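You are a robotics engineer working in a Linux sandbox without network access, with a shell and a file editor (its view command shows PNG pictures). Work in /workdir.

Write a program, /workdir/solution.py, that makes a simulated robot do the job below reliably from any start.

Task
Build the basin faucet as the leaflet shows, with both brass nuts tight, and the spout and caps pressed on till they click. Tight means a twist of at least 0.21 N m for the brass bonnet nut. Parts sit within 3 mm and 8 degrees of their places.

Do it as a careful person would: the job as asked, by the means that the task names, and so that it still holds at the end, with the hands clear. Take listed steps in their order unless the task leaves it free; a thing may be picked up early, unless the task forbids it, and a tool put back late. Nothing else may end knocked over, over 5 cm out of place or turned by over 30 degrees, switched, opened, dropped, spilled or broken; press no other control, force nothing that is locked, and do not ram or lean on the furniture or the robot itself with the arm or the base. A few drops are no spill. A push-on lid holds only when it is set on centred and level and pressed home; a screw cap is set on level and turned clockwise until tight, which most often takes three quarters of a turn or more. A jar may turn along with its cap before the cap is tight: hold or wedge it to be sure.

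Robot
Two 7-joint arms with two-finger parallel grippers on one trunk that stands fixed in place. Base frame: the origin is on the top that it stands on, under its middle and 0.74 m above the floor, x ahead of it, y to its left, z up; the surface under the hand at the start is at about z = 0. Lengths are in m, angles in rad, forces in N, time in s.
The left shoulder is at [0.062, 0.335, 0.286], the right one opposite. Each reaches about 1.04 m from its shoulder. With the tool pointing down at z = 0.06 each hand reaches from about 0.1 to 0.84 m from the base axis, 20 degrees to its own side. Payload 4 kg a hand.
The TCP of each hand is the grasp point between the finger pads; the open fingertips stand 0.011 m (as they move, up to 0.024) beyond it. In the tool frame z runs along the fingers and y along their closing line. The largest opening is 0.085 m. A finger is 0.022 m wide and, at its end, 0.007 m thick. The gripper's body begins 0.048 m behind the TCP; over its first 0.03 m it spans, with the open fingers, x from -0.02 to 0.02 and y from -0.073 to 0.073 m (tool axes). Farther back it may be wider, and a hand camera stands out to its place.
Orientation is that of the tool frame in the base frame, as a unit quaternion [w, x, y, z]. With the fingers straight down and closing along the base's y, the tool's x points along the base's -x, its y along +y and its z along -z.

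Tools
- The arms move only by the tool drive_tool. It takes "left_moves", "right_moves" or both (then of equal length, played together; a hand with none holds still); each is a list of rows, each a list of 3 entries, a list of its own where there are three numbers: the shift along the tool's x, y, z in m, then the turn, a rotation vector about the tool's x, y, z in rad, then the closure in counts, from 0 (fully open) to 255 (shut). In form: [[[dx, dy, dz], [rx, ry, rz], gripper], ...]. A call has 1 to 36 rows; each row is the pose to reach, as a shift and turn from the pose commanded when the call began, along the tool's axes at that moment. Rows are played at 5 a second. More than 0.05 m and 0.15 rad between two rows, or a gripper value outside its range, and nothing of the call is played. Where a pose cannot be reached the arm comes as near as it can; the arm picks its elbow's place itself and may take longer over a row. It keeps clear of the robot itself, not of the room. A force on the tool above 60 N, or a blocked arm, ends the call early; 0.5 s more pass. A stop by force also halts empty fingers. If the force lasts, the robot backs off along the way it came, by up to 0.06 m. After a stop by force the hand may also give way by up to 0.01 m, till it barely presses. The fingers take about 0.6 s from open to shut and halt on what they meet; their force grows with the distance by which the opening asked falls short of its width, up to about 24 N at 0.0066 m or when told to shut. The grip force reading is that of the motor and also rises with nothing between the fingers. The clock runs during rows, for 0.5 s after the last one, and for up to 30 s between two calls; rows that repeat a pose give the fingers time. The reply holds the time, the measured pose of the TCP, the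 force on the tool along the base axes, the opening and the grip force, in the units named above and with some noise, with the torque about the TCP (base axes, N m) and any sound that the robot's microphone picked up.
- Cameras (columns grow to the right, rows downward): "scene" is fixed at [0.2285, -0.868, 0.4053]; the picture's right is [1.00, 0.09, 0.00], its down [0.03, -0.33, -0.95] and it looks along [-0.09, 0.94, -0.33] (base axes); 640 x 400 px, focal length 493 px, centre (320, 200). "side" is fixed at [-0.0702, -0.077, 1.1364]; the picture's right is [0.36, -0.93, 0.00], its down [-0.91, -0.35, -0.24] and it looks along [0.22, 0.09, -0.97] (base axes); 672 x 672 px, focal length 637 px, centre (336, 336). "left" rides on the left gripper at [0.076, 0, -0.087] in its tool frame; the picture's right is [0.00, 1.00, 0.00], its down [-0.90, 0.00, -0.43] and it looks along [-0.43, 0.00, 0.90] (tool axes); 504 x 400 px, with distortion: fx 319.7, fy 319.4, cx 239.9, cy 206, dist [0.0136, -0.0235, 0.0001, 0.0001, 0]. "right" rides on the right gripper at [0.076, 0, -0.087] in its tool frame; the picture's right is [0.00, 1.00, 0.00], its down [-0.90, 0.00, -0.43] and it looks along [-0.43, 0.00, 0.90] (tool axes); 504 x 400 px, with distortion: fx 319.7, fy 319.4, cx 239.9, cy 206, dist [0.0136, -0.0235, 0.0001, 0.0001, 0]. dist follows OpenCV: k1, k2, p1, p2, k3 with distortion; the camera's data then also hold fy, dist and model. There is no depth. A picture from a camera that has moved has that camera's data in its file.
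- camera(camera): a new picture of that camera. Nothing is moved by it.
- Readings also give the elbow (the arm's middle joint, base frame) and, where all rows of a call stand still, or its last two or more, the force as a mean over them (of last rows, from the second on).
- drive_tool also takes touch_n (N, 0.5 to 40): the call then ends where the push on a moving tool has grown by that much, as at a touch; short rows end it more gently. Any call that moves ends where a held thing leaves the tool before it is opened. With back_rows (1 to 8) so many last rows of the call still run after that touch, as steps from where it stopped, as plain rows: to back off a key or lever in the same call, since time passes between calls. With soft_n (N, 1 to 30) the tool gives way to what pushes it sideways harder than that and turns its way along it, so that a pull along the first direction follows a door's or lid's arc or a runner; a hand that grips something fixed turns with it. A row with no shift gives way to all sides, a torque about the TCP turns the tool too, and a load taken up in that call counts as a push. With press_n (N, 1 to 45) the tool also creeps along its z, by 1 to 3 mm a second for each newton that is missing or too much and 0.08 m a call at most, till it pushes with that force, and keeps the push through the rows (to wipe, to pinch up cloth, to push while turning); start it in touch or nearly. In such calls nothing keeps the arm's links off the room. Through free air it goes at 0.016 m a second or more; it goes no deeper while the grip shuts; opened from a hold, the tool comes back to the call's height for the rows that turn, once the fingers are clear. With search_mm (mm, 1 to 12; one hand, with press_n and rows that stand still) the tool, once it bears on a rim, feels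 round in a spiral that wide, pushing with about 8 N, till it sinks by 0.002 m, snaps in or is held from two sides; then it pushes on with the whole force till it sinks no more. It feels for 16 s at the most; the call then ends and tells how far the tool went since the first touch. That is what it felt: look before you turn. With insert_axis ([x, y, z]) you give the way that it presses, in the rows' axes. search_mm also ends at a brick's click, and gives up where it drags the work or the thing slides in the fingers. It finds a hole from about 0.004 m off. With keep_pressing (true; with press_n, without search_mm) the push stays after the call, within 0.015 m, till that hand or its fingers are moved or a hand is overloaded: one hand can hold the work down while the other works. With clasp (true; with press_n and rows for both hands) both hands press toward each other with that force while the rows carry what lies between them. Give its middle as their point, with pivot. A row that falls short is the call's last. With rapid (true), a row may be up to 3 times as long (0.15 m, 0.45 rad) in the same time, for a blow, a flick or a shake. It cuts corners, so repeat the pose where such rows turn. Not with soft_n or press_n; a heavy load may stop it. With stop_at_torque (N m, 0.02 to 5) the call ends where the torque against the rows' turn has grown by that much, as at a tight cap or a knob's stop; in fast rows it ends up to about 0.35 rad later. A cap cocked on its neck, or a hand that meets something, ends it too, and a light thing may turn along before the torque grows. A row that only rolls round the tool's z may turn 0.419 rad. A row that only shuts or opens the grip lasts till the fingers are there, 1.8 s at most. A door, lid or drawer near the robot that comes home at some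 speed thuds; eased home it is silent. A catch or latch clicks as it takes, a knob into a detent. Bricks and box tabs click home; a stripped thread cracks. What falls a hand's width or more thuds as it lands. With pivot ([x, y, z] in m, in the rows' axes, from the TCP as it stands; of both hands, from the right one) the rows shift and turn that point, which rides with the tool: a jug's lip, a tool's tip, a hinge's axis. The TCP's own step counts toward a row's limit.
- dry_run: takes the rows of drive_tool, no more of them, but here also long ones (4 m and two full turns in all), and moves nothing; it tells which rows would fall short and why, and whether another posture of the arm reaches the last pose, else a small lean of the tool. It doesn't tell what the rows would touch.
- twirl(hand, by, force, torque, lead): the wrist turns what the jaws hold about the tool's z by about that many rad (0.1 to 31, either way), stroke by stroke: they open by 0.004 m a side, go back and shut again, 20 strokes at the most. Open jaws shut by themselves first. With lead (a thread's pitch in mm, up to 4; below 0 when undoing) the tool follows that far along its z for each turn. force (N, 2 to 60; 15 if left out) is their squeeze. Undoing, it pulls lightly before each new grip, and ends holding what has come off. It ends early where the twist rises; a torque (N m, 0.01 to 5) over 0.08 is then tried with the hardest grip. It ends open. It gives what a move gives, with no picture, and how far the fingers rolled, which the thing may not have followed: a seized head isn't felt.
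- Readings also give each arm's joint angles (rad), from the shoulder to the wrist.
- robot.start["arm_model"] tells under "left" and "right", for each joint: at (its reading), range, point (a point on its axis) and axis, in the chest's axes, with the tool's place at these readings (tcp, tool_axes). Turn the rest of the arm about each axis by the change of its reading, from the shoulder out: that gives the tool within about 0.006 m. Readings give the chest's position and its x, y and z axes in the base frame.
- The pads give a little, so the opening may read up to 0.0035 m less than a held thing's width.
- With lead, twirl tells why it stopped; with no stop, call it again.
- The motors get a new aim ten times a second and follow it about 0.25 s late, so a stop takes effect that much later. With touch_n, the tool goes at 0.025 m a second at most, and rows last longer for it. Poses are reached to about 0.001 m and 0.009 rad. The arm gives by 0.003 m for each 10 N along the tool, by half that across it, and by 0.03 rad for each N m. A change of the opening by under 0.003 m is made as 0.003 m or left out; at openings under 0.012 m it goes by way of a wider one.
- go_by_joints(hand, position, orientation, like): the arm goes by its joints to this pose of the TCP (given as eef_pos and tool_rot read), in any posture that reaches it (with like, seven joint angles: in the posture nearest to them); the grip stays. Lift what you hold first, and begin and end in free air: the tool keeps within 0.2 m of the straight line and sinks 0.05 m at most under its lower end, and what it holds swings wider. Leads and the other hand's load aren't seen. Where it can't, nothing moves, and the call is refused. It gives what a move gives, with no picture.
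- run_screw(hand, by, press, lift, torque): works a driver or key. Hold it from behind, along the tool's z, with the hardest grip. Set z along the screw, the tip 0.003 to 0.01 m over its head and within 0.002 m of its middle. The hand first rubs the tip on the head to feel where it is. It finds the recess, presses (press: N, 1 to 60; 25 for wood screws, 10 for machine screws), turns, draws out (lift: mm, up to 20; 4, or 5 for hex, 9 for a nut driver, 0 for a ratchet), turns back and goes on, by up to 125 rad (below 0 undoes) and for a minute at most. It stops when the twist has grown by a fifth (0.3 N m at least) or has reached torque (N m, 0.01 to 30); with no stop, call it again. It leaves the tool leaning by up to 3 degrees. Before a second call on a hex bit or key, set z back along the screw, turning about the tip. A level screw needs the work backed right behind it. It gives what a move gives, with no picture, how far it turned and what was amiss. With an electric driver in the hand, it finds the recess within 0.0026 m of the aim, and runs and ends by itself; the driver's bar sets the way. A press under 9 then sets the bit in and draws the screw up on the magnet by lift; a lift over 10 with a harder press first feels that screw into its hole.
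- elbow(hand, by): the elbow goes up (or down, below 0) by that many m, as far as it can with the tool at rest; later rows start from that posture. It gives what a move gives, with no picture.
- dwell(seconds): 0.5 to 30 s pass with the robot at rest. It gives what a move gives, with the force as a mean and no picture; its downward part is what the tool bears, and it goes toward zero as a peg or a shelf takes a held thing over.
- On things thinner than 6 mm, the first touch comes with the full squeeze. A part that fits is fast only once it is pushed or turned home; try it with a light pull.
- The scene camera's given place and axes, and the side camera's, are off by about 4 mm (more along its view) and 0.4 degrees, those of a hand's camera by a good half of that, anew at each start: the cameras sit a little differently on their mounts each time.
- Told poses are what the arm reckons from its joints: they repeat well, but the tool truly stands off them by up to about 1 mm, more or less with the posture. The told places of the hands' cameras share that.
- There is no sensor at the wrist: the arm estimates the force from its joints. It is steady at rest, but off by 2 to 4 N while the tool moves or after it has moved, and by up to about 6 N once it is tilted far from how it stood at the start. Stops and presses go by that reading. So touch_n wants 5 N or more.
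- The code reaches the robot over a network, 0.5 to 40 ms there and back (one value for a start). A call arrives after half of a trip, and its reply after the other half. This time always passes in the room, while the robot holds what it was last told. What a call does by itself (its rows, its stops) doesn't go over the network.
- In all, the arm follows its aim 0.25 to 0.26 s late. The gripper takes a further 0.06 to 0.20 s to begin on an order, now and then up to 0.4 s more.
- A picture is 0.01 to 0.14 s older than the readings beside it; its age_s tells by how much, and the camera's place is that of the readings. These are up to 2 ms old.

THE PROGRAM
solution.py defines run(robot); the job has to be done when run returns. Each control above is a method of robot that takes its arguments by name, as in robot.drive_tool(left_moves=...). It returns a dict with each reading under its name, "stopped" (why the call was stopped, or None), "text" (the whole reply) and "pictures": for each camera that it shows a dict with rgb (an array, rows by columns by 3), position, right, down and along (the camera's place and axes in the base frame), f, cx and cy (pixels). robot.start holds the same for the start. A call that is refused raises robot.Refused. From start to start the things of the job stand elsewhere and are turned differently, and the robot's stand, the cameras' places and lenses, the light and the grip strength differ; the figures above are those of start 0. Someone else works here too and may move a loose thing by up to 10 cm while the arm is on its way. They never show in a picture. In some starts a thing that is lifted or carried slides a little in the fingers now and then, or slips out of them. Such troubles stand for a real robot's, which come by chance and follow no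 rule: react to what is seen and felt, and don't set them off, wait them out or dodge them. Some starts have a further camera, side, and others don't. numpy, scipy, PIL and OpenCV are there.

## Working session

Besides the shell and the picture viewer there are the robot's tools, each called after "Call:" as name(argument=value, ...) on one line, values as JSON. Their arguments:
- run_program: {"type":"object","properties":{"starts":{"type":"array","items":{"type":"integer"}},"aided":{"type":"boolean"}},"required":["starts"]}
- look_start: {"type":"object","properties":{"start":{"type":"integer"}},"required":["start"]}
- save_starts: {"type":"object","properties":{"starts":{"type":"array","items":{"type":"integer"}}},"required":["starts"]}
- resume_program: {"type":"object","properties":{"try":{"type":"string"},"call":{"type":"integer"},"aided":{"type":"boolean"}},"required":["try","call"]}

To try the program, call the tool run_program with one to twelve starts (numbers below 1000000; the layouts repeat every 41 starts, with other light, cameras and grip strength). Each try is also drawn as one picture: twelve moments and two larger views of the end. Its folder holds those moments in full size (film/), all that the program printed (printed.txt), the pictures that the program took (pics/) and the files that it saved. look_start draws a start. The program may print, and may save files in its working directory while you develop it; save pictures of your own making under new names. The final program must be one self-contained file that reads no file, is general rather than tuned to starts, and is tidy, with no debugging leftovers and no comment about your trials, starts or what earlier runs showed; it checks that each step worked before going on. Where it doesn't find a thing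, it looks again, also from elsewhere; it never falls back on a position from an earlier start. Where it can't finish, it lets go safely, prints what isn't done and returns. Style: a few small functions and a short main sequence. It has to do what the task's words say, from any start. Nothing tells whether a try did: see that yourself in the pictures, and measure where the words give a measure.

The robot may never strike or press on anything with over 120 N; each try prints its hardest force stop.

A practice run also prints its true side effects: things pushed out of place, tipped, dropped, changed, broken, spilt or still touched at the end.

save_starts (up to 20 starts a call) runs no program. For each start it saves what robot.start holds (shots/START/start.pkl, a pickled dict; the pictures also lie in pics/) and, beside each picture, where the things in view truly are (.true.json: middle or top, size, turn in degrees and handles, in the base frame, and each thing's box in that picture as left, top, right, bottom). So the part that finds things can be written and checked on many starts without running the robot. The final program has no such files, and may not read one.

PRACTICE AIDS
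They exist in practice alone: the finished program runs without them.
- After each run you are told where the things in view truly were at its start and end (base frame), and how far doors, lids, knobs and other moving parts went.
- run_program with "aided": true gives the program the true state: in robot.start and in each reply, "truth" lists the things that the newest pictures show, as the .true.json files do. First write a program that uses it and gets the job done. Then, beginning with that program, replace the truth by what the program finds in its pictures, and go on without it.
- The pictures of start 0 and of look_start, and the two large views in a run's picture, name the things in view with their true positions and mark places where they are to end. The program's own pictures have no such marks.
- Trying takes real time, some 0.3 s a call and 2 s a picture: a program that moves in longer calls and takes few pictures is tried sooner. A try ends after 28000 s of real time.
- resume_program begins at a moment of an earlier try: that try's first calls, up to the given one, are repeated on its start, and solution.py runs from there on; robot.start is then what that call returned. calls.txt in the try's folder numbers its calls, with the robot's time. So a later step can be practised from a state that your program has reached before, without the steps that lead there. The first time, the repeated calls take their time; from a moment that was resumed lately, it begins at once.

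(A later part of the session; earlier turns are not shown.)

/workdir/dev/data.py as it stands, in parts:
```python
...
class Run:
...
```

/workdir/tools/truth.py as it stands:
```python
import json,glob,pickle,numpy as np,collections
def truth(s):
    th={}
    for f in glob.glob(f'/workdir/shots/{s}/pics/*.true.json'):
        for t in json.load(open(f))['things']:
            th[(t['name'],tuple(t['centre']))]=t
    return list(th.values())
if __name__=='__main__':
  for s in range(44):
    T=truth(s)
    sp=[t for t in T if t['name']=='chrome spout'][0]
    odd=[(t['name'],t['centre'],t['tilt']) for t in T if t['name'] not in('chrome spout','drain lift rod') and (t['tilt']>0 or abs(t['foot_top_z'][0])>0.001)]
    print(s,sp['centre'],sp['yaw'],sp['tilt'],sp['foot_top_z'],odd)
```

```bash
cd /workdir && cat dev/logwrap.py && cat tools/build.sh tools/tr.sh && ls runs | tail -30
```

```text
# ================================================================ DEV ONLY: logging
import pickle as _pk, time as _tm, traceback as _tb
np.set_printoptions(precision=2, suppress=True, linewidth=250)
_LOG = open('log.txt', 'w'); _ST = dict(depth=0, clock=0, call=0, truth=None, stack=[], bench=None); _VIEWS = []; _CALLS = []
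_NAMES = {'rubber seat': 'seat', 'red valve cartridge': 'red cartridge', 'blue valve cartridge': 'blue cartridge', 'brass bonnet nut': 'nut', 'chrome valve cover': 'cover', 'nylon bushing': 'bushing', 'chrome spout collar': 'collar', 'chrome spout': 'spout', 'cross handle': 'handle', 'red index cap': 'red cap', 'blue index cap': 'blue cap', 'drain lift rod': 'rod'}
def _log(*a):
    _LOG.write('%4d %6.1f ' % (_ST['call'], _ST['clock']) + ' ' * _ST['depth'] + ' '.join(map(str, a)) + '\n'); _LOG.flush()
def _err(part, T=None):
    T = part.pose if T is None else T
    pts = next(skin_of(placed(part.kind.shape, T), .002)); c = (pts.min(0) + pts.max(0)) / 2
    if part.kind.name != 'spout': c = carry(T, np.array([0, 0, (next(skin_of(part.kind.shape, .002))[:, 2].max()) / 2]))
    else: c = carry(T, np.array([.049, 0, .042]))
    ts = [t for t in _ST['truth'] or [] if _NAMES.get(t['name']) == part.kind.name]
    if not ts: return 'notruth'
    t = min(ts, key=lambda t: np.linalg.norm(t['centre'] - c))
    return 'true-est %s yaw %s/%.0f tilt %s/%.0f' % ((t['centre'] - c) * 1e3, t['yaw'], np.degrees(bearing(T[:3, 0])), t['tilt'], np.degrees(angle_between(T[:3, 2], Z)))
class _Robot:
    def __init__(s, r): s.r = r; s.start = r.start; s.Refused = r.Refused
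    def __getattr__(s, name):
        def call(**k):
            _ST['call'] += 1
            try: r = getattr(s.r, name)(**k)
            except s.Refused as e:
                _log('REFUSED', name, str(e)[:300], np.array(k.get('position', 0)) * 1e3); _CALLS.append((name, k, str(e))); _ST['call'] -= 1; raise
            _CALLS.append((name, k, {a: ({c: {x: y for x, y in p.items() if x != 'rgb'} for c, p in b.items()} if a == 'pictures' else b) for a, b in r.items()}))
            _ST['clock'] = r.get('clock', _ST['clock'])
            if name == 'camera': _ST['truth'] = r.get('truth'); _ST['pic'] = r['pictures'][k['camera']]; return r
            side = k.get('hand') or ('left' if 'left_moves' in k else 'right' if 'right_moves' in k else None)
            if side:
                heard = [l for l in r['text'].split('\n') if 'heard' in l or 'short' in l]
                rows = k.get(side + '_moves'); opt = {a: b for a, b in k.items() if a not in ('hand', 'position', 'orientation', 'like', 'insert_axis', side + '_moves')}
                miss = 'miss %.1f dq %.2f' % (np.linalg.norm(np.subtract(r[side + '_eef_pos'], k['position'])) * 1e3, np.abs(np.subtract(r[side + '_joint angles'], k['like'])).max()) if 'like' in k else ''
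                _log('.', name[:5], side[0], len(rows) if rows else '', np.array(rows[-1][0]) * 1e3 if rows else '', opt or '', '->', np.array(r[side + '_eef_pos']) * 1e3, 'F', np.array(r[side + '_force']).round(1), 'o %.1f' % (r[side + '_opening'] * 1e3), miss,
                     *(['STOP:', r['stopped']] if r['stopped'] else []), *heard, *([r.get('fingers rolled'), r.get('strokes'), np.array(r[side + '_torque']) * 100] if name == 'twirl' or 'stop_at_torque' in k else []))
            return r
        return call
def _wrap(name, before=None, after=None, owner=None):
    f = getattr(owner, name) if owner else globals()[name]
    def g(*a, **k):
        if before: _log(name, before(*a, **k))
        _ST['depth'] += 1; _ST['stack'].append(name); t = _tm.process_time()
        try: r = f(*a, **k)
        except Trouble as e: _log('TROUBLE in', name, e); raise
        finally: _ST['depth'] -= 1; _ST['stack'].pop()
        if after: _log(name + '=', after(r, *a, **k), 'cpu %.1f' % (_tm.process_time() - t))
        return r
    setattr(owner, name, g) if owner else globals().__setitem__(name, g)
def _p(p): return None if p is None else (p.kind.name, p.kind.width, p.pose.copy(), p.mark)
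_look = Arm.look
def _look2(arm):
    v = _look(arm); b = _ST['bench']; pic = dict(_ST['pic']); rgb = pic.pop('rgb')
    _VIEWS.append(dict(call=_ST['call'], stack=list(_ST['stack']), pic=pic, tool=v.tool, opening=v.opening, side=arm.side, mount=arm.mount, tint=arm.table_tint, truth=_ST['truth'], load=_p(arm.load), step=len(b.fitted)))
    v.index = len(_VIEWS) - 1
    return v
Arm.look = _look2
_init = Bench.__init__
def _init2(s, robot): _init(s, robot); _ST['bench'] = s; _ST['told'] = {a.side: a.mount for a in s.arms}
Bench.__init__ = _init2
def _note(view, **k): _VIEWS[view.index].update(k); return 'v%d' % view.index
def _way(w): return None if w is None else '%s slant %.0f goal %s' % (w.arm.side, np.degrees(angle_between(w.grip[:3, 2], -Z)), w.goal[:3, 3] * 1e3) + (' THEN ' + _way(w.then) if w.then else '')
def _surveyed(r, b):
    _ST.setdefault('surveys', []).append(dict(body=b.body, loose=[_p(p) for p in b.loose], other=b.other_things.astype(np.float16), mounts={a.side: a.mount for a in b.arms}))
    keep = _ST['truth']; _ST['truth'] = [t for v in _VIEWS[-22:] for t in v['truth'] or []]
    s = 'body %s yaw %.1f ' % (b.body[:3, 3] * 1e3, np.degrees(bearing(b.body[:3, 0]))) + ''.join('\n      %s %s %.2f %s' % (p.kind.name, p.pose[:3, 3] * 1e3, p.mark, _err(p)) for p in b.loose); _ST['truth'] = keep
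    return s
_wrap('survey', lambda b: '', _surveyed, Bench)
_wrap('review', None, lambda r, b, p, vs: ' '.join(_note(v, part=_p(p)) for v in vs) + ' %s %s' % (p.pose[:3, 3] * 1e3, _err(p)), Bench)
_sighted = sighted
def sighted(*a, **k):
    r = _sighted(*a, **k)
    if _ST['stack'][-1:] == ['review']: _log('sighted', r.kind.name, r.pose[:3, 3] * 1e3, '%.2f' % r.mark)
    return r
_wrap('fit', lambda b, k, s: '=========== %d %s %s' % (len(b.fitted), k.name, s))
_wrap('choose_way', None, lambda r, *a: _way(r))
_wrap('feel_load', None, lambda r, arm, v, *a, **k: _note(v, felt=_p(arm.load)) + ' %s %s %s' % (arm.load.pose[:3, 3] * 1e3, np.degrees(arm.load.pose[:2, 2]), _err(arm.load, v.tool @ arm.load.pose)))
_wrap('as_seen', None, lambda r, b, vs, g, *a: ' '.join(_note(v, body=r @ inverse(g) @ b.body, goal=r) for v in vs) + ' %s %.2f' % ((r - g)[:3, 3] * 1e3, np.degrees(turn_of(inverse(g) @ r)[2])))
_wrap('check', None, lambda r, b, arm, p: _VIEWS[-1].update(part=_p(p)) or 'v%d %s' % (len(_VIEWS) - 1, _err(p)))
for _n in ('take', 'grasp', 'let_go', 'line_up', 'set_on', 'set_down', 'hand_over', 'click_home', 'regrip', 'tighten', 'free_hands', 'put_away', 'inspect'):
    if _n in globals(): _wrap(_n, lambda *a, **k: '')
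_run = run
def run(robot):
    try: _run(_Robot(robot))
    except Exception: _log(_tb.format_exc()); print(_tb.format_exc()[-600:])
    finally:
        b = _ST['bench']; _log('END')
        _pk.dump(dict(calls=_CALLS, views=_VIEWS, surveys=_ST.get('surveys'), start={k: v for k, v in robot.start.items() if k != 'pictures'}, told=_ST['told'], fitted=[_p(p) for p in b.fitted]), open('views.pkl', 'wb'))
#!/bin/bash
# build.sh [dev]
cd /workdir; cat src/*.py > solution.py
[ "$1" = dev ] && cat dev/logwrap.py >> solution.py
python -c "import ast;ast.parse(open('solution.py').read())" && wc -l solution.py
#!/bin/bash
# tr.sh RUN START [before] [after] [nth]: log around nth trouble
f=runs/$1_start$2/log.txt; n=$(grep -n "TROUBLE in fit\|REFUSED" $f | sed -n "${5:-1}p" | cut -d: -f1)
echo "--- $f"; sed -n "$((n-${3:-12})),$((n+${4:-2}))p" $f | sed 's/; the commanded pose.*//; s/  */ /g; s/\[ /[/g' | cut -c1-190
016_start57
016_start60
016_start65
016_start68
016_start72
016_start76
017_start0
017_start44
017_start57
017_start72
018_start0
019_start100
019_start101
019_start102
019_start103
019_start104
019_start105
019_start106
019_start107
019_start108
019_start109
019_start110
019_start111
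020_start101
020_start110
021_start100
021_start101
021_start104
021_start109
021_start110
```

View /workdir/start0/pics/000_side.png

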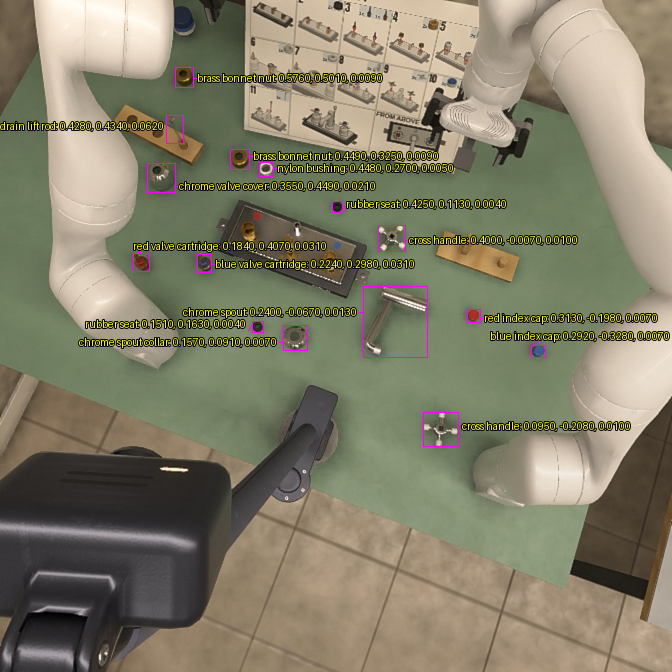

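```bash
cd /workdir && cat dev/data.py && cat dev/x3.py && cat dev/p9.py && cat dev/q1.py && ls dev
```

```text
import sys,pickle,glob,types,time,os
sys.path[:0]=['/workdir/tools']
_src=''.join(open(f).read() for f in sorted(glob.glob('/workdir/src/*.py')))
open('/workdir/out/whole.py','w').write(_src); sys.path.insert(0,'/workdir/out')
from whole import *
import whole
from truth import truth
np.set_printoptions(precision=3,suppress=True,linewidth=220)
KINDS={k.name:k for k,_ in STEPS}
NAMES={'rubber seat':'seat','red valve cartridge':'red cartridge','blue valve cartridge':'blue cartridge','brass bonnet nut':'nut','chrome valve cover':'cover','nylon bushing':'bushing','chrome spout collar':'collar','chrome spout':'spout','cross handle':'handle','red index cap':'red cap','blue index cap':'blue cap','drain lift rod':'rod'}
STARTS=(44,47,48,49,54,55,57,60,65,68,72,76)
def fixed_tool(pic,side,told):
    M=told.copy(); M[:3,3]=(.0757,0,-.0871)
    return shifted(camera_pose(pic)@inverse(M),-np.array({'left':(-1,-.05,1.7),'right':(-.45,-.35,.05)}[side])*MM)
class Bot:
    def __init__(s,start): s.start=start
def survey_data(s,run='016'):
    D=pickle.load(open(f'/workdir/runs/{run}_start{s}/shots.pkl','rb')); st=dict(D['start']); st['pictures']={}
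    for x in D['shots']:
        T=pose(st[x['side']+'_eef_pos'],Rotation.from_quat(np.roll(st[x['side']+'_tool_rot'],-1)).as_rotvec())@x['mount']
        st['pictures'][x['side']]=dict(position=T[:3,3],right=T[:3,0],down=T[:3,1],along=T[:3,2])
    arms={k:Arm(Bot(st),k) for k in('left','right')}; views=[]
    for x in D['shots']:
        a=arms[x['side']]; a.opening=x['opening']; views.append(View(x['pic'],fixed_tool(x['pic'],x['side'],x['mount']),a))
    return arms,views
def true_parts(s):
    return [(NAMES[t['name']],pose([*t['centre'][:2],t['foot_top_z'][0]],(0,0,np.radians(t['yaw']))),t) for t in truth(s%41)]
def crop(v,P,half,k,marks=()):
    c=v.pixels(P); M=np.array([[k,0,half*k-c[0]*k],[0,k,half*k-c[1]*k]]); im=cv2.warpAffine(v.rgb[:,:,::-1],M,(int(2*half*k),)*2,flags=cv2.INTER_CUBIC)
    for sh,T in marks:
        eye=(inverse(T)@v.camera)[:3,3]; P,_=edges_of(sh,eye,0.0015); P=P[in_sight(sh,P,eye)]
        for u in (v.pixels(carry(T,P))@M[:,:2].T+M[:,2]+.5).astype(int):
            if 0<=u[0]<im.shape[1] and 0<=u[1]<im.shape[0]: im[u[1]:u[1]+2,u[0]:u[0]+2]=(255,0,255)
    return im
def sheet(ims,n,name='a'):
    ims=list(ims)+[0*ims[0]]*(-len(ims)%n); cv2.imwrite(f'/workdir/out/{name}.png',np.vstack([np.hstack(ims[k:k+n]) for k in range(0,len(ims),n)]))
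def calibrated(s):
    arms,views=survey_data(s); m,body=pickle.load(open(f'/workdir/out/cal{s}.pkl','rb'))
    for k in arms: arms[k].mount=m[k]
    return arms,[v for v in views if v.opening>0.08],body
from PIL import Image
ALLK={(k.name,k.width):k for k in [*FOR_PASSING.values(),*KINDS.values(),FOR_SETTING_DOWN[HANDLE],RACK,STAND]}
def unp(p): return None if p is None else Part(ALLK.get((p[0],p[1])) or {**KINDS,'rack':RACK,'stand':STAND}[p[0]],p[2],p[3])
class Run:
    def __init__(s,name):
        s.dir=glob.glob(f'/workdir/runs/{name}')[0]; s.D=pickle.load(open(s.dir+'/views.pkl','rb')); s.V=s.D['views']; st=dict(s.D['start']); st['pictures']={}
        for side,m in s.D['told'].items():
            T=pose(st[side+'_eef_pos'],Rotation.from_quat(np.roll(st[side+'_tool_rot'],-1)).as_rotvec())@m
            st['pictures'][side]=dict(position=T[:3,3],right=T[:3,0],down=T[:3,1],along=T[:3,2])
        s.arms={k:Arm(Bot(st),k) for k in('left','right')}; s.sv=s.D['surveys']
        for k,a in s.arms.items(): a.told_mount=a.mount
        if int(name[:3])<=21:
            for x in s.V: x['tool']=fixed_tool(x['pic'],x['side'],s.D['told'][x['side']])
        if s.sv:
            s.body=s.sv[0]['body']
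            for k,a in s.arms.items(): a.mount=s.sv[0]['mounts'][k]
        s.fitted=[unp(p) for p in s.D['fitted']]
        s.files=sorted(glob.glob(s.dir+'/pics/*.png'),key=lambda f:int(os.path.basename(f).split('_')[0])); s.files=[f for f in s.files if not os.path.basename(f).startswith('000_')]
    def view(s,i):
        x=s.V[i]; a=s.arms[x['side']]; a.opening=x['opening']; a.table_tint=x['tint']
        v=View(dict(x['pic'],rgb=np.array(Image.open(s.files[i]).convert('RGB'))),x['tool'],a); v.x=x; return v
    def truth(s,i,name): return [t for t in s.V[i]['truth'] or [] if NAMES.get(t['name'])==name]
def ba_run(name):
    R=Run(name); M=pickle.load(open('/workdir/out/ba.pkl','rb'))[1]
    for k,a in R.arms.items(): a.mount=M.get((name,k),a.mount)
    return R
def tpose(t): return pose([*t['centre'][:2],t['foot_top_z'][0]],(0,0,np.radians(t['yaw'])))
def bench_of(R,k,nfit,angles=None):
    B=Bench.__new__(Bench); B.arms=list(R.arms.values()); sv=R.sv[k]; B.body=sv['body']; B.loose=[unp(p) for p in sv['loose']]; B.fitted=R.fitted[:nfit]; B.other_things=sv['other'].astype(np.float32); B.surveys=1; B.failed=[]
    return B
def put(arm,tool): arm.tool=arm.aim=tool; arm.angles=arm.posture(tool)


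def run(robot):
    bench = Bench(robot); bench.survey()
    for k, (kind, spot) in enumerate(STEPS[:2]):
        goal = bench.body @ pose(np.array([*spot, kind.release]) * MM)
        way = fetch(bench, kind, goal); arm = way.arm
        seen = line_up(bench, arm, way.goal); held = arm.load.pose.copy()
        for off in (0, .6, 1.2, 2, 3) if k == 0 else (0, -.6, -1.2, -2, -3):
            T = shifted(seen, off * MM * arm.tool[:3, 0]); arm.load.pose = held.copy()
            arm.move(shifted(T, 5.1 * MM * Z) @ inverse(held), step=.003); arm.centre_load(T)
            a = arm.look(); fa = _CALLS[-2][2][arm.side + '_force']; ta = _err(arm.load, a.tool @ held)
            st = arm.move(shifted(arm.aim, (T - arm.aim @ held)[2, 3] * Z), step=.001, touch_n=6)
            b = arm.look(); fb = _CALLS[-2][2][arm.side + '_force']
            _log('EXP', off, 'v', a.index, b.index, 'at', (inverse(pose_of_axes(seen[:3, 3], *arm.tool[:3, :3].T)) @ arm.tool @ held)[:3, 3] * 1e3, 'dF', np.subtract(fb, fa).round(1), 'o %.1f' % (arm.opening * 1e3), st[:20], ta[-12:], _err(arm.load, b.tool @ held))
            arm.move(shifted(arm.aim, 5 * MM * Z), step=.003)
        try:
            put_away(bench, arm)
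            way = fetch(bench, kind, goal); arm = way.arm
            seen = line_up(bench, arm, way.goal); a = arm.look()
            arm.move(shifted(arm.aim, (seen - arm.aim @ arm.load.pose)[2, 3] * Z), step=.001, touch_n=6); b = arm.look()
            _log('EXP final v', a.index, b.index, (arm.tool @ arm.load.pose - seen)[:3, 3] * 1e3)
            let_go(arm); part = Part(kind, shifted(goal, -23 * MM * Z)); check(bench, arm, part); bench.fitted.append(part)
            for valve in VALVES:
                c = carry(bench.body, valve.frame[:3, 3]); eye = carry(arm.tool, arm.mount[:3, 3])
                arm.move(shifted(arm.aim, (c - eye) * (1, 1, 0))); _log('EXP down v', arm.look().index)
        except Trouble as e:
            _log('EXP trouble', e); return
from data import *
def bench(s,fresh=False):
    arms,views,body=calibrated(s)
    B=Bench.__new__(Bench); B.arms=list(arms.values()); B.body=body; B.loose=[]; B.fitted=[]; B.surveys=0; B.failed=[]
    if fresh:
        B.look_around=lambda:views; B.survey(); pickle.dump((B.loose,B.other_things),open(f'../out/found{s}.pkl','wb'))
    B.loose,B.other_things=pickle.load(open(f'../out/found{s}.pkl','rb'))
    for p in B.loose: p.kind={**KINDS,'rack':RACK,'stand':STAND}[p.kind.name]
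    return B
if __name__=='__main__':
  for s in (map(int,sys.argv[1:]) if sys.argv[1:] else STARTS):
    B=bench(s); body=B.body; out=[]; t0=time.time()
    for kind,spot in STEPS:
        ps=[p for p in B.loose if p.kind is kind]; goal=body@pose(np.array([*spot,kind.release])*MM)
        if not ps: out.append(kind.name+':NONE')
        else:
            p=ps[0]
            try:
                w=choose_way(B,p,goal); sl=np.degrees(angle_between((p.pose@w.grip)[:3,2],-Z))
                tag='' if not w.then else 'via' if w.goal[2,3]<.01 else f'>{w.goal[:3,3].round(2)}{np.degrees(angle_between(w.then.grip[:3,2],-Z)):.0f}'
                if sl>1 or tag: out.append(f'{kind.name}:{w.arm.side[0]}{sl:.0f}{tag}')
            except Trouble: out.append(f'{kind.name}:FAIL{p.pose[:2,3]}')
            B.loose.remove(p)
        B.fitted.append(Part(kind,body@pose(np.array([*spot,kind.home])*MM)))
    print(s,np.round([time.time()-t0]),*out)
from data import *
R=Run(sys.argv[1]); print(len(R.V),len(R.files),R.files[:2]); ims=[]
for i in map(int,sys.argv[2:]):
    v=R.view(i); x=v.x; marks=[(BODY,x.get('body',R.body))]
    if x.get('felt'): p=unp(x['felt']); marks.append((p.kind.shape,v.tool@p.pose))
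    marks.append((pad_marks(v.opening),v.tool))
    ims.append(crop(v,carry(v.tool,np.array([0,0,.035])),110,3,marks)); ims.append(crop(v,carry(v.tool,np.array([0,0,.035])),110,3))
sheet(ims,2)
ba.py
ba2.py
data.py
e1.py
e2.py
e3.py
e4.py
e5.py
e6.py
e7.py
e8.py
fitdim.py
lib0.py
lib1.py
logwrap.py
m1.py
m2.py
m3.py
m4.py
m5.py
measure.py
o1.py
o2.py
o3.py
o4.py
o5.py
p1.py
p10.py
p11.py
p2.py
p3.py
p4.py
p5.py
p6.py
p7.py
p8.py
p9.py
q1.py
q2.py
q3.py
q4.py
q5.py
q6.py
q7.py
r1.py
r2.py
r3.py
r4.py
r5.py
s1.py
s10.py
s11.py
s12.py
s13.py
s2.py
s3.py
s4.py
s5.py
s6.py
s7.py
s8.py
s9.py
stub.py
x1.py
x2.py
x3.py
```

```bash
cd /workdir && grep -n "blocked" runs/021_start110/log.txt | cut -c1-300; n=$(grep -n "blocked" runs/021_start110/log.txt | head -1 | cut -d: -f1); sed -n "$((n-10)),$((n+1))p" runs/021_start110/log.txt | sed 's/  */ /g' | cut -c1-220; echo; grep -n "left the tool" runs/019*/log.txt runs/021*/log.txt runs/020*/log.txt | sed 's/  */ /g' | cut -c1-260
```

```text
160: 199  310.7  . drive r 14 [0. 0. 0.]  -> [372.6 265.8  82. ] F [ 0.1 -0.5 -7.7] o 32.4  STOP: stopped in row 14 (right hand): the arm was blocked (hand on the other arm); the commanded pose is now the measured one
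 191 296.8 . drive l 1 [-0. 0. 0.] -> [492.1 260.6 31.5] F [ 2.2 -1.8 -0.9] o 30.8 
 192 297.8 . drive l 2 [-0. 0. 0.] -> [492.1 260.6 31.5] F [ 2.1 -1.8 -1. ] o 30.8 
 193 299.1 . drive l 4 [ -0. -0. -30.] -> [491.4 260.3 61.4] F [ 1.5 1.3 -2.5] o 30.8 
 194 300.0 . drive l 2 [ 0. 0. -60.] -> [489.3 259.1 121.6] F [ 0.6 -0.4 -1.5] o 30.8 
 194 300.0 take 
 194 300.0 choose_way= right slant 0 goal [303.81 -60.51 52.48] cpu 0.3
 195 302.5 . go_by r -> [610. 55.2 531.8] F [-0.3 -0.2 0.5] o 84.8 miss 0.6 dq 0.01
 196 304.9 . go_by r -> [363.3 217.4 118.5] F [ 0. -1.7 0.9] o 84.8 miss 0.7 dq 0.01
 197 306.3 . drive r 1 [0. 0. 0.] -> [363.5 217.5 118.4] F [-0.2 -1.7 0.9] o 32.4 
 198 307.2 . drive r 2 [0. 0. 0.] -> [363.5 217.5 118.4] F [-0.2 -1.8 0.9] o 32.4 
 199 310.7 . drive r 14 [0. 0. 0.] -> [372.6 265.8 82. ] F [ 0.1 -0.5 -7.7] o 32.4 STOP: stopped in row 14 (right hand): the arm was blocked (hand on the other arm); the commanded pose is now the measured one
 199 310.7 TROUBLE in take the right hand stopped short

runs/019_start100/log.txt:78: 98 207.7 . drive r 1 [0. 0. 0.] -> [198.5 338.1 28.5] F [-0.8 0.5 1.4] o 18.4 STOP: stopped in row 1 (right hand): the held thing left the tool; the commanded pose is now the measured one
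runs/019_start100/log.txt:470: 442 830.7 . go_by r -> [ 398.4 -105. 81.1] F [ 0.7 -0.6 -0.1] o 0.0 miss 285.5 dq 0.58 STOP: stopped (right hand): the held thing left the tool; the commanded pose is now the measured one
runs/019_start102/log.txt:78: 98 202.4 . drive l 2 [-0. 0. 0.] -> [252.8 602.5 28.5] F [ 0.3 -1. 0.7] o 18.3 STOP: stopped in row 1 (left hand): the held thing left the tool; the commanded pose is now the measured one
runs/019_start104/log.txt:499: 472 858.3 . go_by l -> [ 158.7 -107.1 82.2] F [-0.8 -0.7 -0.3] o 0.0 miss 364.4 dq 1.33 STOP: stopped (left hand): the held thing left the tool; the commanded pose is now the measured one
runs/019_start104/log.txt:579: 566 1007.5 . drive l 1 [ -1.3 -0.8 -30. ] -> [180.6 -79.3 107.3] F [ 0. -0.3 0.3] o 0.0 STOP: stopped in row 1 (left hand): the held thing left the tool; the commanded pose is now the measured one
runs/019_start104/log.txt:657: 659 1158.0 . drive l 5 [ -1.3 -0.9 -40. ] -> [230.3 -31.7 77. ] F [-0.1 -1. 0.5] o 0.0 STOP: stopped in row 5 (left hand): the held thing left the tool; the commanded pose is now the measured one
runs/019_start111/log.txt:496: 465 861.1 . drive l 9 [ 154.3 0. -183.9] -> [ 38.8 -233.8 119.7] F [-0.8 0.4 -0.6] o 0.0 STOP: stopped in row 3 (left hand): the held thing left the tool; the commanded pose is now the measured one
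runs/021_start100/log.txt:170: 208 323.5 . go_by r -> [361. -32.6 51.2] F [-0.8 0. 1.4] o 0.0 miss 8.7 dq 0.03 STOP: stopped (right hand): the held thing left the tool; the commanded pose is now the measured one
```

```bash
cd /workdir && grep -h -A6 "grasp" runs/021_start101/log.txt | sed 's/  */ /g' | cut -c1-200 | head -24; grep -h "EXP" runs/021_start10[19]/log.txt | sed 's/  */ /g' | cut -c1-200 | head -40
```

```text
 102 202.6 grasp 
 103 203.7 . drive l 2 [ 0.18 -0.09 54. ] -> [214.6 -45.1 64.2] F [-0.7 1.2 0.4] o 33.2 
 104 205.8 . drive l 8 [ 0. -0. 35.] {'touch_n': 8} -> [215. -44.9 29.5] F [-1.1 1.3 -0.3] o 33.2 
 105 206.7 . drive l 1 [ 0. -0. 0.] -> [215.1 -44.9 29.5] F [-0.3 2. -0.4] o 16.4 
 106 207.6 . drive l 2 [ 0. -0. 0.] -> [215. -44.8 29.4] F [-0.3 2. -0.5] o 16.4 
 108 208.6 feel_load= v24 [-0.22 0.21 28.83] [ 1.7 -0.13] true-est [ 3.11 -0.5 1.21] yaw -133.0/-0 tilt 6/2 cpu 0.0
 109 210.2 . drive l 5 [ 0. -0. -40.] -> [215. -45. 70.] F [-0.8 1.7 -0.2] o 16.4 
--
 207 304.5 grasp 
 208 305.7 . drive l 2 [-0.23 -0.12 54.22] -> [ 413. -107.2 65.1] F [-0.3 1.9 0.5] o 31.3 
 209 307.8 . drive l 8 [ 0. 0. 35.] {'touch_n': 8} -> [ 413. -106.7 29.7] F [-0.4 2. 2. ] o 31.3 
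 210 309.1 . drive l 1 [0. 0. 0.] -> [ 413. -106.7 29.7] F [-0.9 1.9 1.6] o 16.0 
 211 310.0 . drive l 2 [0. 0. 0.] -> [ 413. -106.7 29.7] F [-0.8 1.9 1.5] o 16.0 
 213 311.0 feel_load= v42 [-0.18 -0.01 31.02] [-0.73 0. ] true-est [ 3.07 -0.86 1.63] yaw -36.0/0 tilt 1/1 cpu 0.1
 214 312.7 . drive l 5 [ 0. 0. -40.] -> [ 412.3 -107.2 69.9] F [-1.1 1.9 -0.6] o 16.0 
--
 251 354.0 grasp 
 252 355.1 . drive l 2 [ 0.66 0.95 55.17] -> [215.2 -45.8 64.6] F [ 0. -0.1 0.5] o 34.0 
 253 357.2 . drive l 8 [ 0. 0. 35.] {'touch_n': 8} -> [214.7 -45.7 29.4] F [-1.7 0.9 0.4] o 34.0 
 254 358.4 . drive l 1 [0. 0. 0.] -> [214.8 -45.7 29.4] F [-1.8 1. 0.6] o 15.5 
 255 359.3 . drive l 2 [0. 0. 0.] -> [214.8 -45.7 29.4] F [-1.7 1. 0.6] o 15.5 
 257 360.3 feel_load= v53 [ 0.21 -0.06 30.83] [0.42 0.02] true-est [ 3.25 -0.56 2.47] yaw -132.0/0 tilt 1/1 cpu 0.1
 258 361.8 . drive l 4 [ 0. 0. -40.] -> [215.2 -46.4 70. ] F [-0.9 2.7 -1.5] o 15.5 
--
 136 237.4 EXP 0 v 28 29 at [ 0.83 -0.5 0.14] dF [ 0.3 0.1 -0.2] o 16.4 0/0 tilt 6/0 true-est [ 3.56 -1.01 1.78] yaw -132.0/0 tilt 6/0
 148 247.3 EXP 0.6 v 30 31 at [ 0.62 0.27 -0.26] dF [1.4 0.6 1.2] o 16.4 0/0 tilt 6/0 true-est [ 2.84 -0.61 2.48] yaw -132.0/0 tilt 6/0
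 160 257.4 EXP 1.2 v 32 33 at [ 1.12 0.35 -0.45] dF [ 1.2 -1.3 0.8] o 16.4 0/0 tilt 6/0 true-est [ 2.45 -0.41 1.98] yaw -132.0/0 tilt 6/0
 172 267.4 EXP 2 v 34 35 at [ 2.28 0.35 -1.52] dF [-0.7 0.4 4.4] o 16.4 0/0 tilt 6/0 true-est [ 2.64 -0.5 1.79] yaw -132.0/0 tilt 6/0
 184 277.4 EXP 3 v 36 37 at [ 3.37 0.54 -1.48] dF [0. 0.9 4.4] o 16.4 /-0 tilt 5/0 true-est [ 3.15 -0.67 1.7 ] yaw -132.0/0 tilt 5/0
 230 330.4 EXP final v 46 47 [ 0.13 0.34 -0.05]
 239 337.7 EXP down v 49
 242 340.5 EXP down v 50
 285 390.6 EXP 0 v 57 58 at [ 0.21 -0.53 -0.35] dF [-0.4 0.8 0. ] o 15.5 0/0 tilt 1/0 true-est [ 2.93 -1.29 2.41] yaw -132.0/0 tilt 1/0
 297 400.6 EXP -0.6 v 59 60 at [-0.31 0.58 -0.05] dF [1.1 0.2 0.7] o 15.5 0/0 tilt 1/0 true-est [ 3.03 -0.54 1.7 ] yaw -133.0/0 tilt 1/0
 309 410.6 EXP -1.2 v 61 62 at [-0.28 -0.36 -0.15] dF [0.1 0.3 0.9] o 15.5 0/0 tilt 1/0 true-est [ 2.54 -0.21 1.7 ] yaw -133.0/0 tilt 1/0
 321 420.7 EXP -2 v 63 64 at [-1.78 0.63 -0.37] dF [-0.1 0.8 2.2] o 15.5 0/0 tilt 1/0 true-est [ 3.17 -0.38 2.55] yaw -133.0/0 tilt 1/0
 333 430.8 EXP -3 v 65 66 at [-2.22 -0.73 -0.57] dF [ 1.2 -0.7 1.5] o 15.5 0/0 tilt 1/0 true-est [ 3.03 -0.34 2.33] yaw -133.0/0 tilt 1/0
 382 487.4 EXP final v 75 76 [-0.44 0.54 0.03]
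 391 495.7 EXP down v 78
 394 498.5 EXP down v 79
 126 218.8 EXP 0 v 27 28 at [ 0.3 -0.07 -0.21] dF [-0.9 0.6 1.6] o 16.0 /45 tilt 3/0 true-est [ 0.98 -1.35 0.76] yaw -128.0/45 tilt 3/0
 138 229.2 EXP 0.6 v 29 30 at [ 1.14 -0.31 -0.31] dF [-0.1 -0.1 0.8] o 16.0 /45 tilt 3/0 true-est [ 1.43 -2.08 0.63] yaw -127.0/45 tilt 3/0
 150 239.5 EXP 1.2 v 31 32 at [ 1.07 0.61 -0.41] dF [-0.5 1.5 1.1] o 16.0 /45 tilt 3/0 true-est [ 0.81 -1.39 1.53] yaw -127.0/45 tilt 3/0
 162 249.8 EXP 2 v 33 34 at [ 2. 0.22 -1.3 ] dF [-1. 0.5 2.8] o 16.0 /45 tilt 3/0 true-est [ 0.88 -2.01 0.58] yaw -127.0/45 tilt 3/0
 174 260.1 EXP 3 v 35 36 at [ 2.79 -0.53 -2.01] dF [-0.8 0.4 3.7] o 16.0 /45 tilt 3/1 true-est [ 0.74 -1.87 1.04] yaw -127.0/45 tilt 3/1
 225 320.5 EXP final v 45 46 [ 0.32 -0.2 -0.28]
 234 328.4 EXP down v 48
 237 331.4 EXP down v 49
 271 373.4 EXP 0 v 56 57 at [-0.06 -0.27 -0.54] dF [-0.3 0.2 0.8] o 16.0 /-0 tilt 2/0 true-est [ 0.27 -1.61 0.52] yaw -169.0/-0 tilt 2/0
 281 381.9 EXP -0.6 v 58 59 at [-0.37 -0.17 -0.04] dF [-0.2 0.3 -0.5] o 15.6 /-0 tilt 2/0 true-est [ 0.1 -2.2 1.03] yaw -169.0/-0 tilt 2/0
 293 392.3 EXP -1.2 v 60 61 at [-1.12 -0.31 -1.15] dF [ 0.7 -1.3 1.8] o 16.0 /-0 tilt 2/0 true-est [ 0.19 -1.93 0.71] yaw -169.0/-0 tilt 2/0
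 305 402.7 EXP -2 v 62 63 at [-0.86 -0.22 -0.44] dF [ 0. -2.7 3.4] o 16.0 0/0 tilt 2/0 true-est [ 0.38 -1.69 0.3 ] yaw -168.0/0 tilt 2/1
 317 412.8 EXP -3 v 64 65 at [-2.91 0.19 -2.46] dF [-0.9 0. 2.6] o 16.0 /-0 tilt 2/0 true-est [-0.26 -1.59 0.6 ] yaw -169.0/-0 tilt 2/0
 368 471.5 EXP final v 74 75 [ 0.7 -0.45 0. ]
 377 479.9 EXP down v 77
 380 482.7 EXP down v 78
```

```bash
cd /workdir/dev && cat > t1.py <<'E'
from data import *
R=Run('021_start110'); C=R.D['calls']
for i in range(186,200):
    n,k,r=C[i]
    if isinstance(r,dict) and 'left_eef_pos' in r:
        print(i+1,n,'L',np.round(r['left_eef_pos'],3),np.round(r['left_elbow'],2),'R',np.round(r['right_eef_pos'],3),np.round(r['right_elbow'],2),np.round(r['right_joint angles'],2))
print(R.arms['right'].limits.T, R.arms['left'].rest[:3,3])
E
python t1.py; cd ..; sed -n 462,474p runs/019_start100/log.txt | sed 's/  */ /g' | cut -c1-200; sed -n 490,503p runs/019_start104/log.txt | sed 's/  */ /g' | cut -c1-200;  sed -n 488,499p runs/019_start111/log.txt | sed 's/  */ /g' | cut -c1-200
```

```text
187 dwell L [0.496 0.261 0.057] [0.33 0.3  0.61] R [ 0.497 -0.262  0.923] [ 0.02 -0.34  0.71] [ 0.17 -0.1   0.01  0.69  0.    1.11 -0.  ]
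189 drive_tool L [0.492 0.26  0.042] [0.32 0.28 0.62] R [ 0.497 -0.262  0.923] [ 0.02 -0.34  0.71] [ 0.17 -0.1   0.01  0.69  0.    1.11 -0.  ]
190 drive_tool L [0.492 0.261 0.032] [0.32 0.28 0.61] R [ 0.497 -0.262  0.923] [ 0.02 -0.34  0.71] [ 0.17 -0.1   0.01  0.69  0.    1.11 -0.  ]
191 drive_tool L [0.492 0.261 0.032] [0.32 0.28 0.61] R [ 0.497 -0.262  0.923] [ 0.02 -0.34  0.71] [ 0.17 -0.1   0.01  0.69  0.    1.11 -0.  ]
192 drive_tool L [0.492 0.261 0.032] [0.32 0.28 0.61] R [ 0.497 -0.262  0.923] [ 0.02 -0.34  0.71] [ 0.17 -0.1   0.01  0.69  0.    1.11 -0.  ]
193 drive_tool L [0.491 0.26  0.061] [0.3  0.28 0.63] R [ 0.497 -0.262  0.923] [ 0.02 -0.34  0.71] [ 0.17 -0.1   0.01  0.69  0.    1.11 -0.  ]
194 drive_tool L [0.489 0.259 0.122] [0.26 0.29 0.65] R [ 0.497 -0.262  0.923] [ 0.02 -0.34  0.71] [ 0.17 -0.1   0.01  0.69  0.01  1.11 -0.  ]
195 go_by_joints L [0.489 0.259 0.122] [0.26 0.29 0.65] R [0.61  0.055 0.532] [ 0.2  -0.24  0.67] [ 0.61  0.41 -0.01  0.86  0.01  1.15 -0.01]
196 go_by_joints L [0.489 0.259 0.122] [0.26 0.29 0.65] R [0.363 0.217 0.118] [ 0.23 -0.04  0.54] [ 1.06  0.92 -0.01  1.03  0.01  1.2  -0.02]
197 drive_tool L [0.489 0.259 0.122] [0.26 0.29 0.65] R [0.364 0.218 0.118] [ 0.23 -0.04  0.54] [ 1.06  0.92 -0.01  1.03  0.01  1.2  -0.02]
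198 drive_tool L [0.489 0.259 0.122] [0.26 0.29 0.65] R [0.364 0.218 0.118] [ 0.23 -0.04  0.54] [ 1.06  0.92 -0.01  1.03  0.01  1.2  -0.02]
199 drive_tool L [0.492 0.238 0.12 ] [0.26 0.24 0.65] R [0.373 0.266 0.082] [0.17 0.03 0.48] [ 1.28  1.1   0.35  0.8  -0.16  1.28 -1.33]
 435 821.9 . drive r 2 [ 0. 0.6 55. ] -> [ 366.5 -224.4 59.9] F [-0.7 0.6 1.7] o 57.2 
 436 824.0 . drive r 8 [ 0. 0. 35.] {'touch_n': 8} -> [ 366.7 -224.3 25. ] F [-0.2 -0.1 1.8] o 57.2 
 437 825.6 . drive r 1 [0. 0. 0.] -> [ 366.7 -224.3 25. ] F [-0.1 0.1 1.6] o 43.6 
 438 826.5 . drive r 2 [0. 0. 0.] -> [ 366.7 -224.3 25. ] F [-0.1 0.1 1.6] o 43.6 
 440 827.5 feel_load= v94 [ 0.4 -0.1 25.3] [-0.6 -0. ] true-est [0.9 1.3 0.3] yaw -80.0/1 tilt 0/0 cpu 0.1
 441 829.0 . drive r 4 [ 0. 0. -40.] -> [ 366.8 -224.1 65. ] F [-0.1 0. -0.3] o 43.6 
 441 829.0 set_on 
 441 829.0 line_up 
 442 830.7 . go_by r -> [ 398.4 -105. 81.1] F [ 0.7 -0.6 -0.1] o 0.0 miss 285.5 dq 0.58 STOP: stopped (right hand): the held thing left the tool; the commanded pose is now the measured one
 442 830.7 TROUBLE in line_up the collar slipped
 442 830.7 TROUBLE in set_on the collar slipped
 442 830.7 TROUBLE in fit the collar slipped
 442 830.7 free_hands 
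 464 849.0 review= v95 v96 v97 v98 v99 [180. -82.9 17.1] true-est [ 1. -2.6 -3.4] yaw -46.0/-47 tilt 90/89 cpu 0.3
 464 849.0 grasp 
 465 850.5 . drive l 2 [-0. 0.6 55.1] -> [ 155.5 -107.9 71.9] F [0.1 0.1 1.8] o 43.2 
 466 852.4 . drive l 7 [ 0. -0. 35.] {'touch_n': 8} -> [ 154.9 -107.8 37.4] F [-0.2 2.2 0.8] o 43.2 
 467 853.4 . drive l 1 [ 0. -0. 0.] -> [ 155. -107.9 37.6] F [0.6 2.2 1.4] o 29.6 
 468 854.3 . drive l 2 [ 0. -0. 0.] -> [ 155. -107.9 37.6] F [0.7 2. 1.7] o 29.6 
 470 855.3 feel_load= v100 [36.6 -0. 20.1] [-57.3 0.2] true-est [ 0.7 -3.8 -3.1] yaw -47.0/-46 tilt 90/90 cpu 0.1
 471 857.1 . drive l 5 [ -0.6 -1.1 -40. ] -> [ 154.3 -107.7 77.1] F [-0.5 1. -1.3] o 26.1 
 471 857.1 hand_over 
 472 858.3 . go_by l -> [ 158.7 -107.1 82.2] F [-0.8 -0.7 -0.3] o 0.0 miss 364.4 dq 1.33 STOP: stopped (left hand): the held thing left the tool; the commanded pose is now the measured one
 472 858.3 TROUBLE in hand_over the spout slipped
 472 858.3 TROUBLE in fit the spout slipped
 472 858.3 free_hands 
 472 858.3 put_away 
 457 851.1 grasp 
 458 852.3 . drive l 2 [ 0.7 -0.1 55.6] -> [ 54.9 -218. 53.5] F [-1.7 -0.6 0.3] o 57.7 
 459 854.4 . drive l 8 [ 0. -0. 35.] {'touch_n': 8} -> [ 39. -233.8 26.7] F [-0.8 -0.5 0.5] o 57.7 
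 460 856.0 . drive l 1 [0. 0. 0.] -> [ 39.3 -233.7 27.2] F [-0.5 -0.4 1.2] o 43.1 
 461 857.0 . drive l 2 [0. 0. 0.] -> [ 39.3 -233.7 27.2] F [-0.5 -0.4 1.2] o 43.1 
 463 858.0 feel_load= v96 [-10.2 0.3 28.5] [37.6 0.7] true-est [0. 1. 0.4] yaw -71.0/-1 tilt 0/1 cpu 0.1
 464 859.8 . drive l 5 [ 25.7 0. -30.6] -> [ 39.5 -233.7 66.9] F [-1. 0. -3.] o 42.3 
 464 859.8 set_down 
 465 861.1 . drive l 9 [ 154.3 0. -183.9] -> [ 38.8 -233.8 119.7] F [-0.8 0.4 -0.6] o 0.0 STOP: stopped in row 3 (left hand): the held thing left the tool; the commanded pose is now the measured one
 465 861.1 TROUBLE in set_down the collar slipped
 465 861.1 TROUBLE in fit the collar slipped
 465 861.1 free_hands Traceback (most recent call last):
  File "/workdir/dev/t1.py", line 4, in <module>
    n,k,r=C[i]
          ~^^^
IndexError: list index out of range
```

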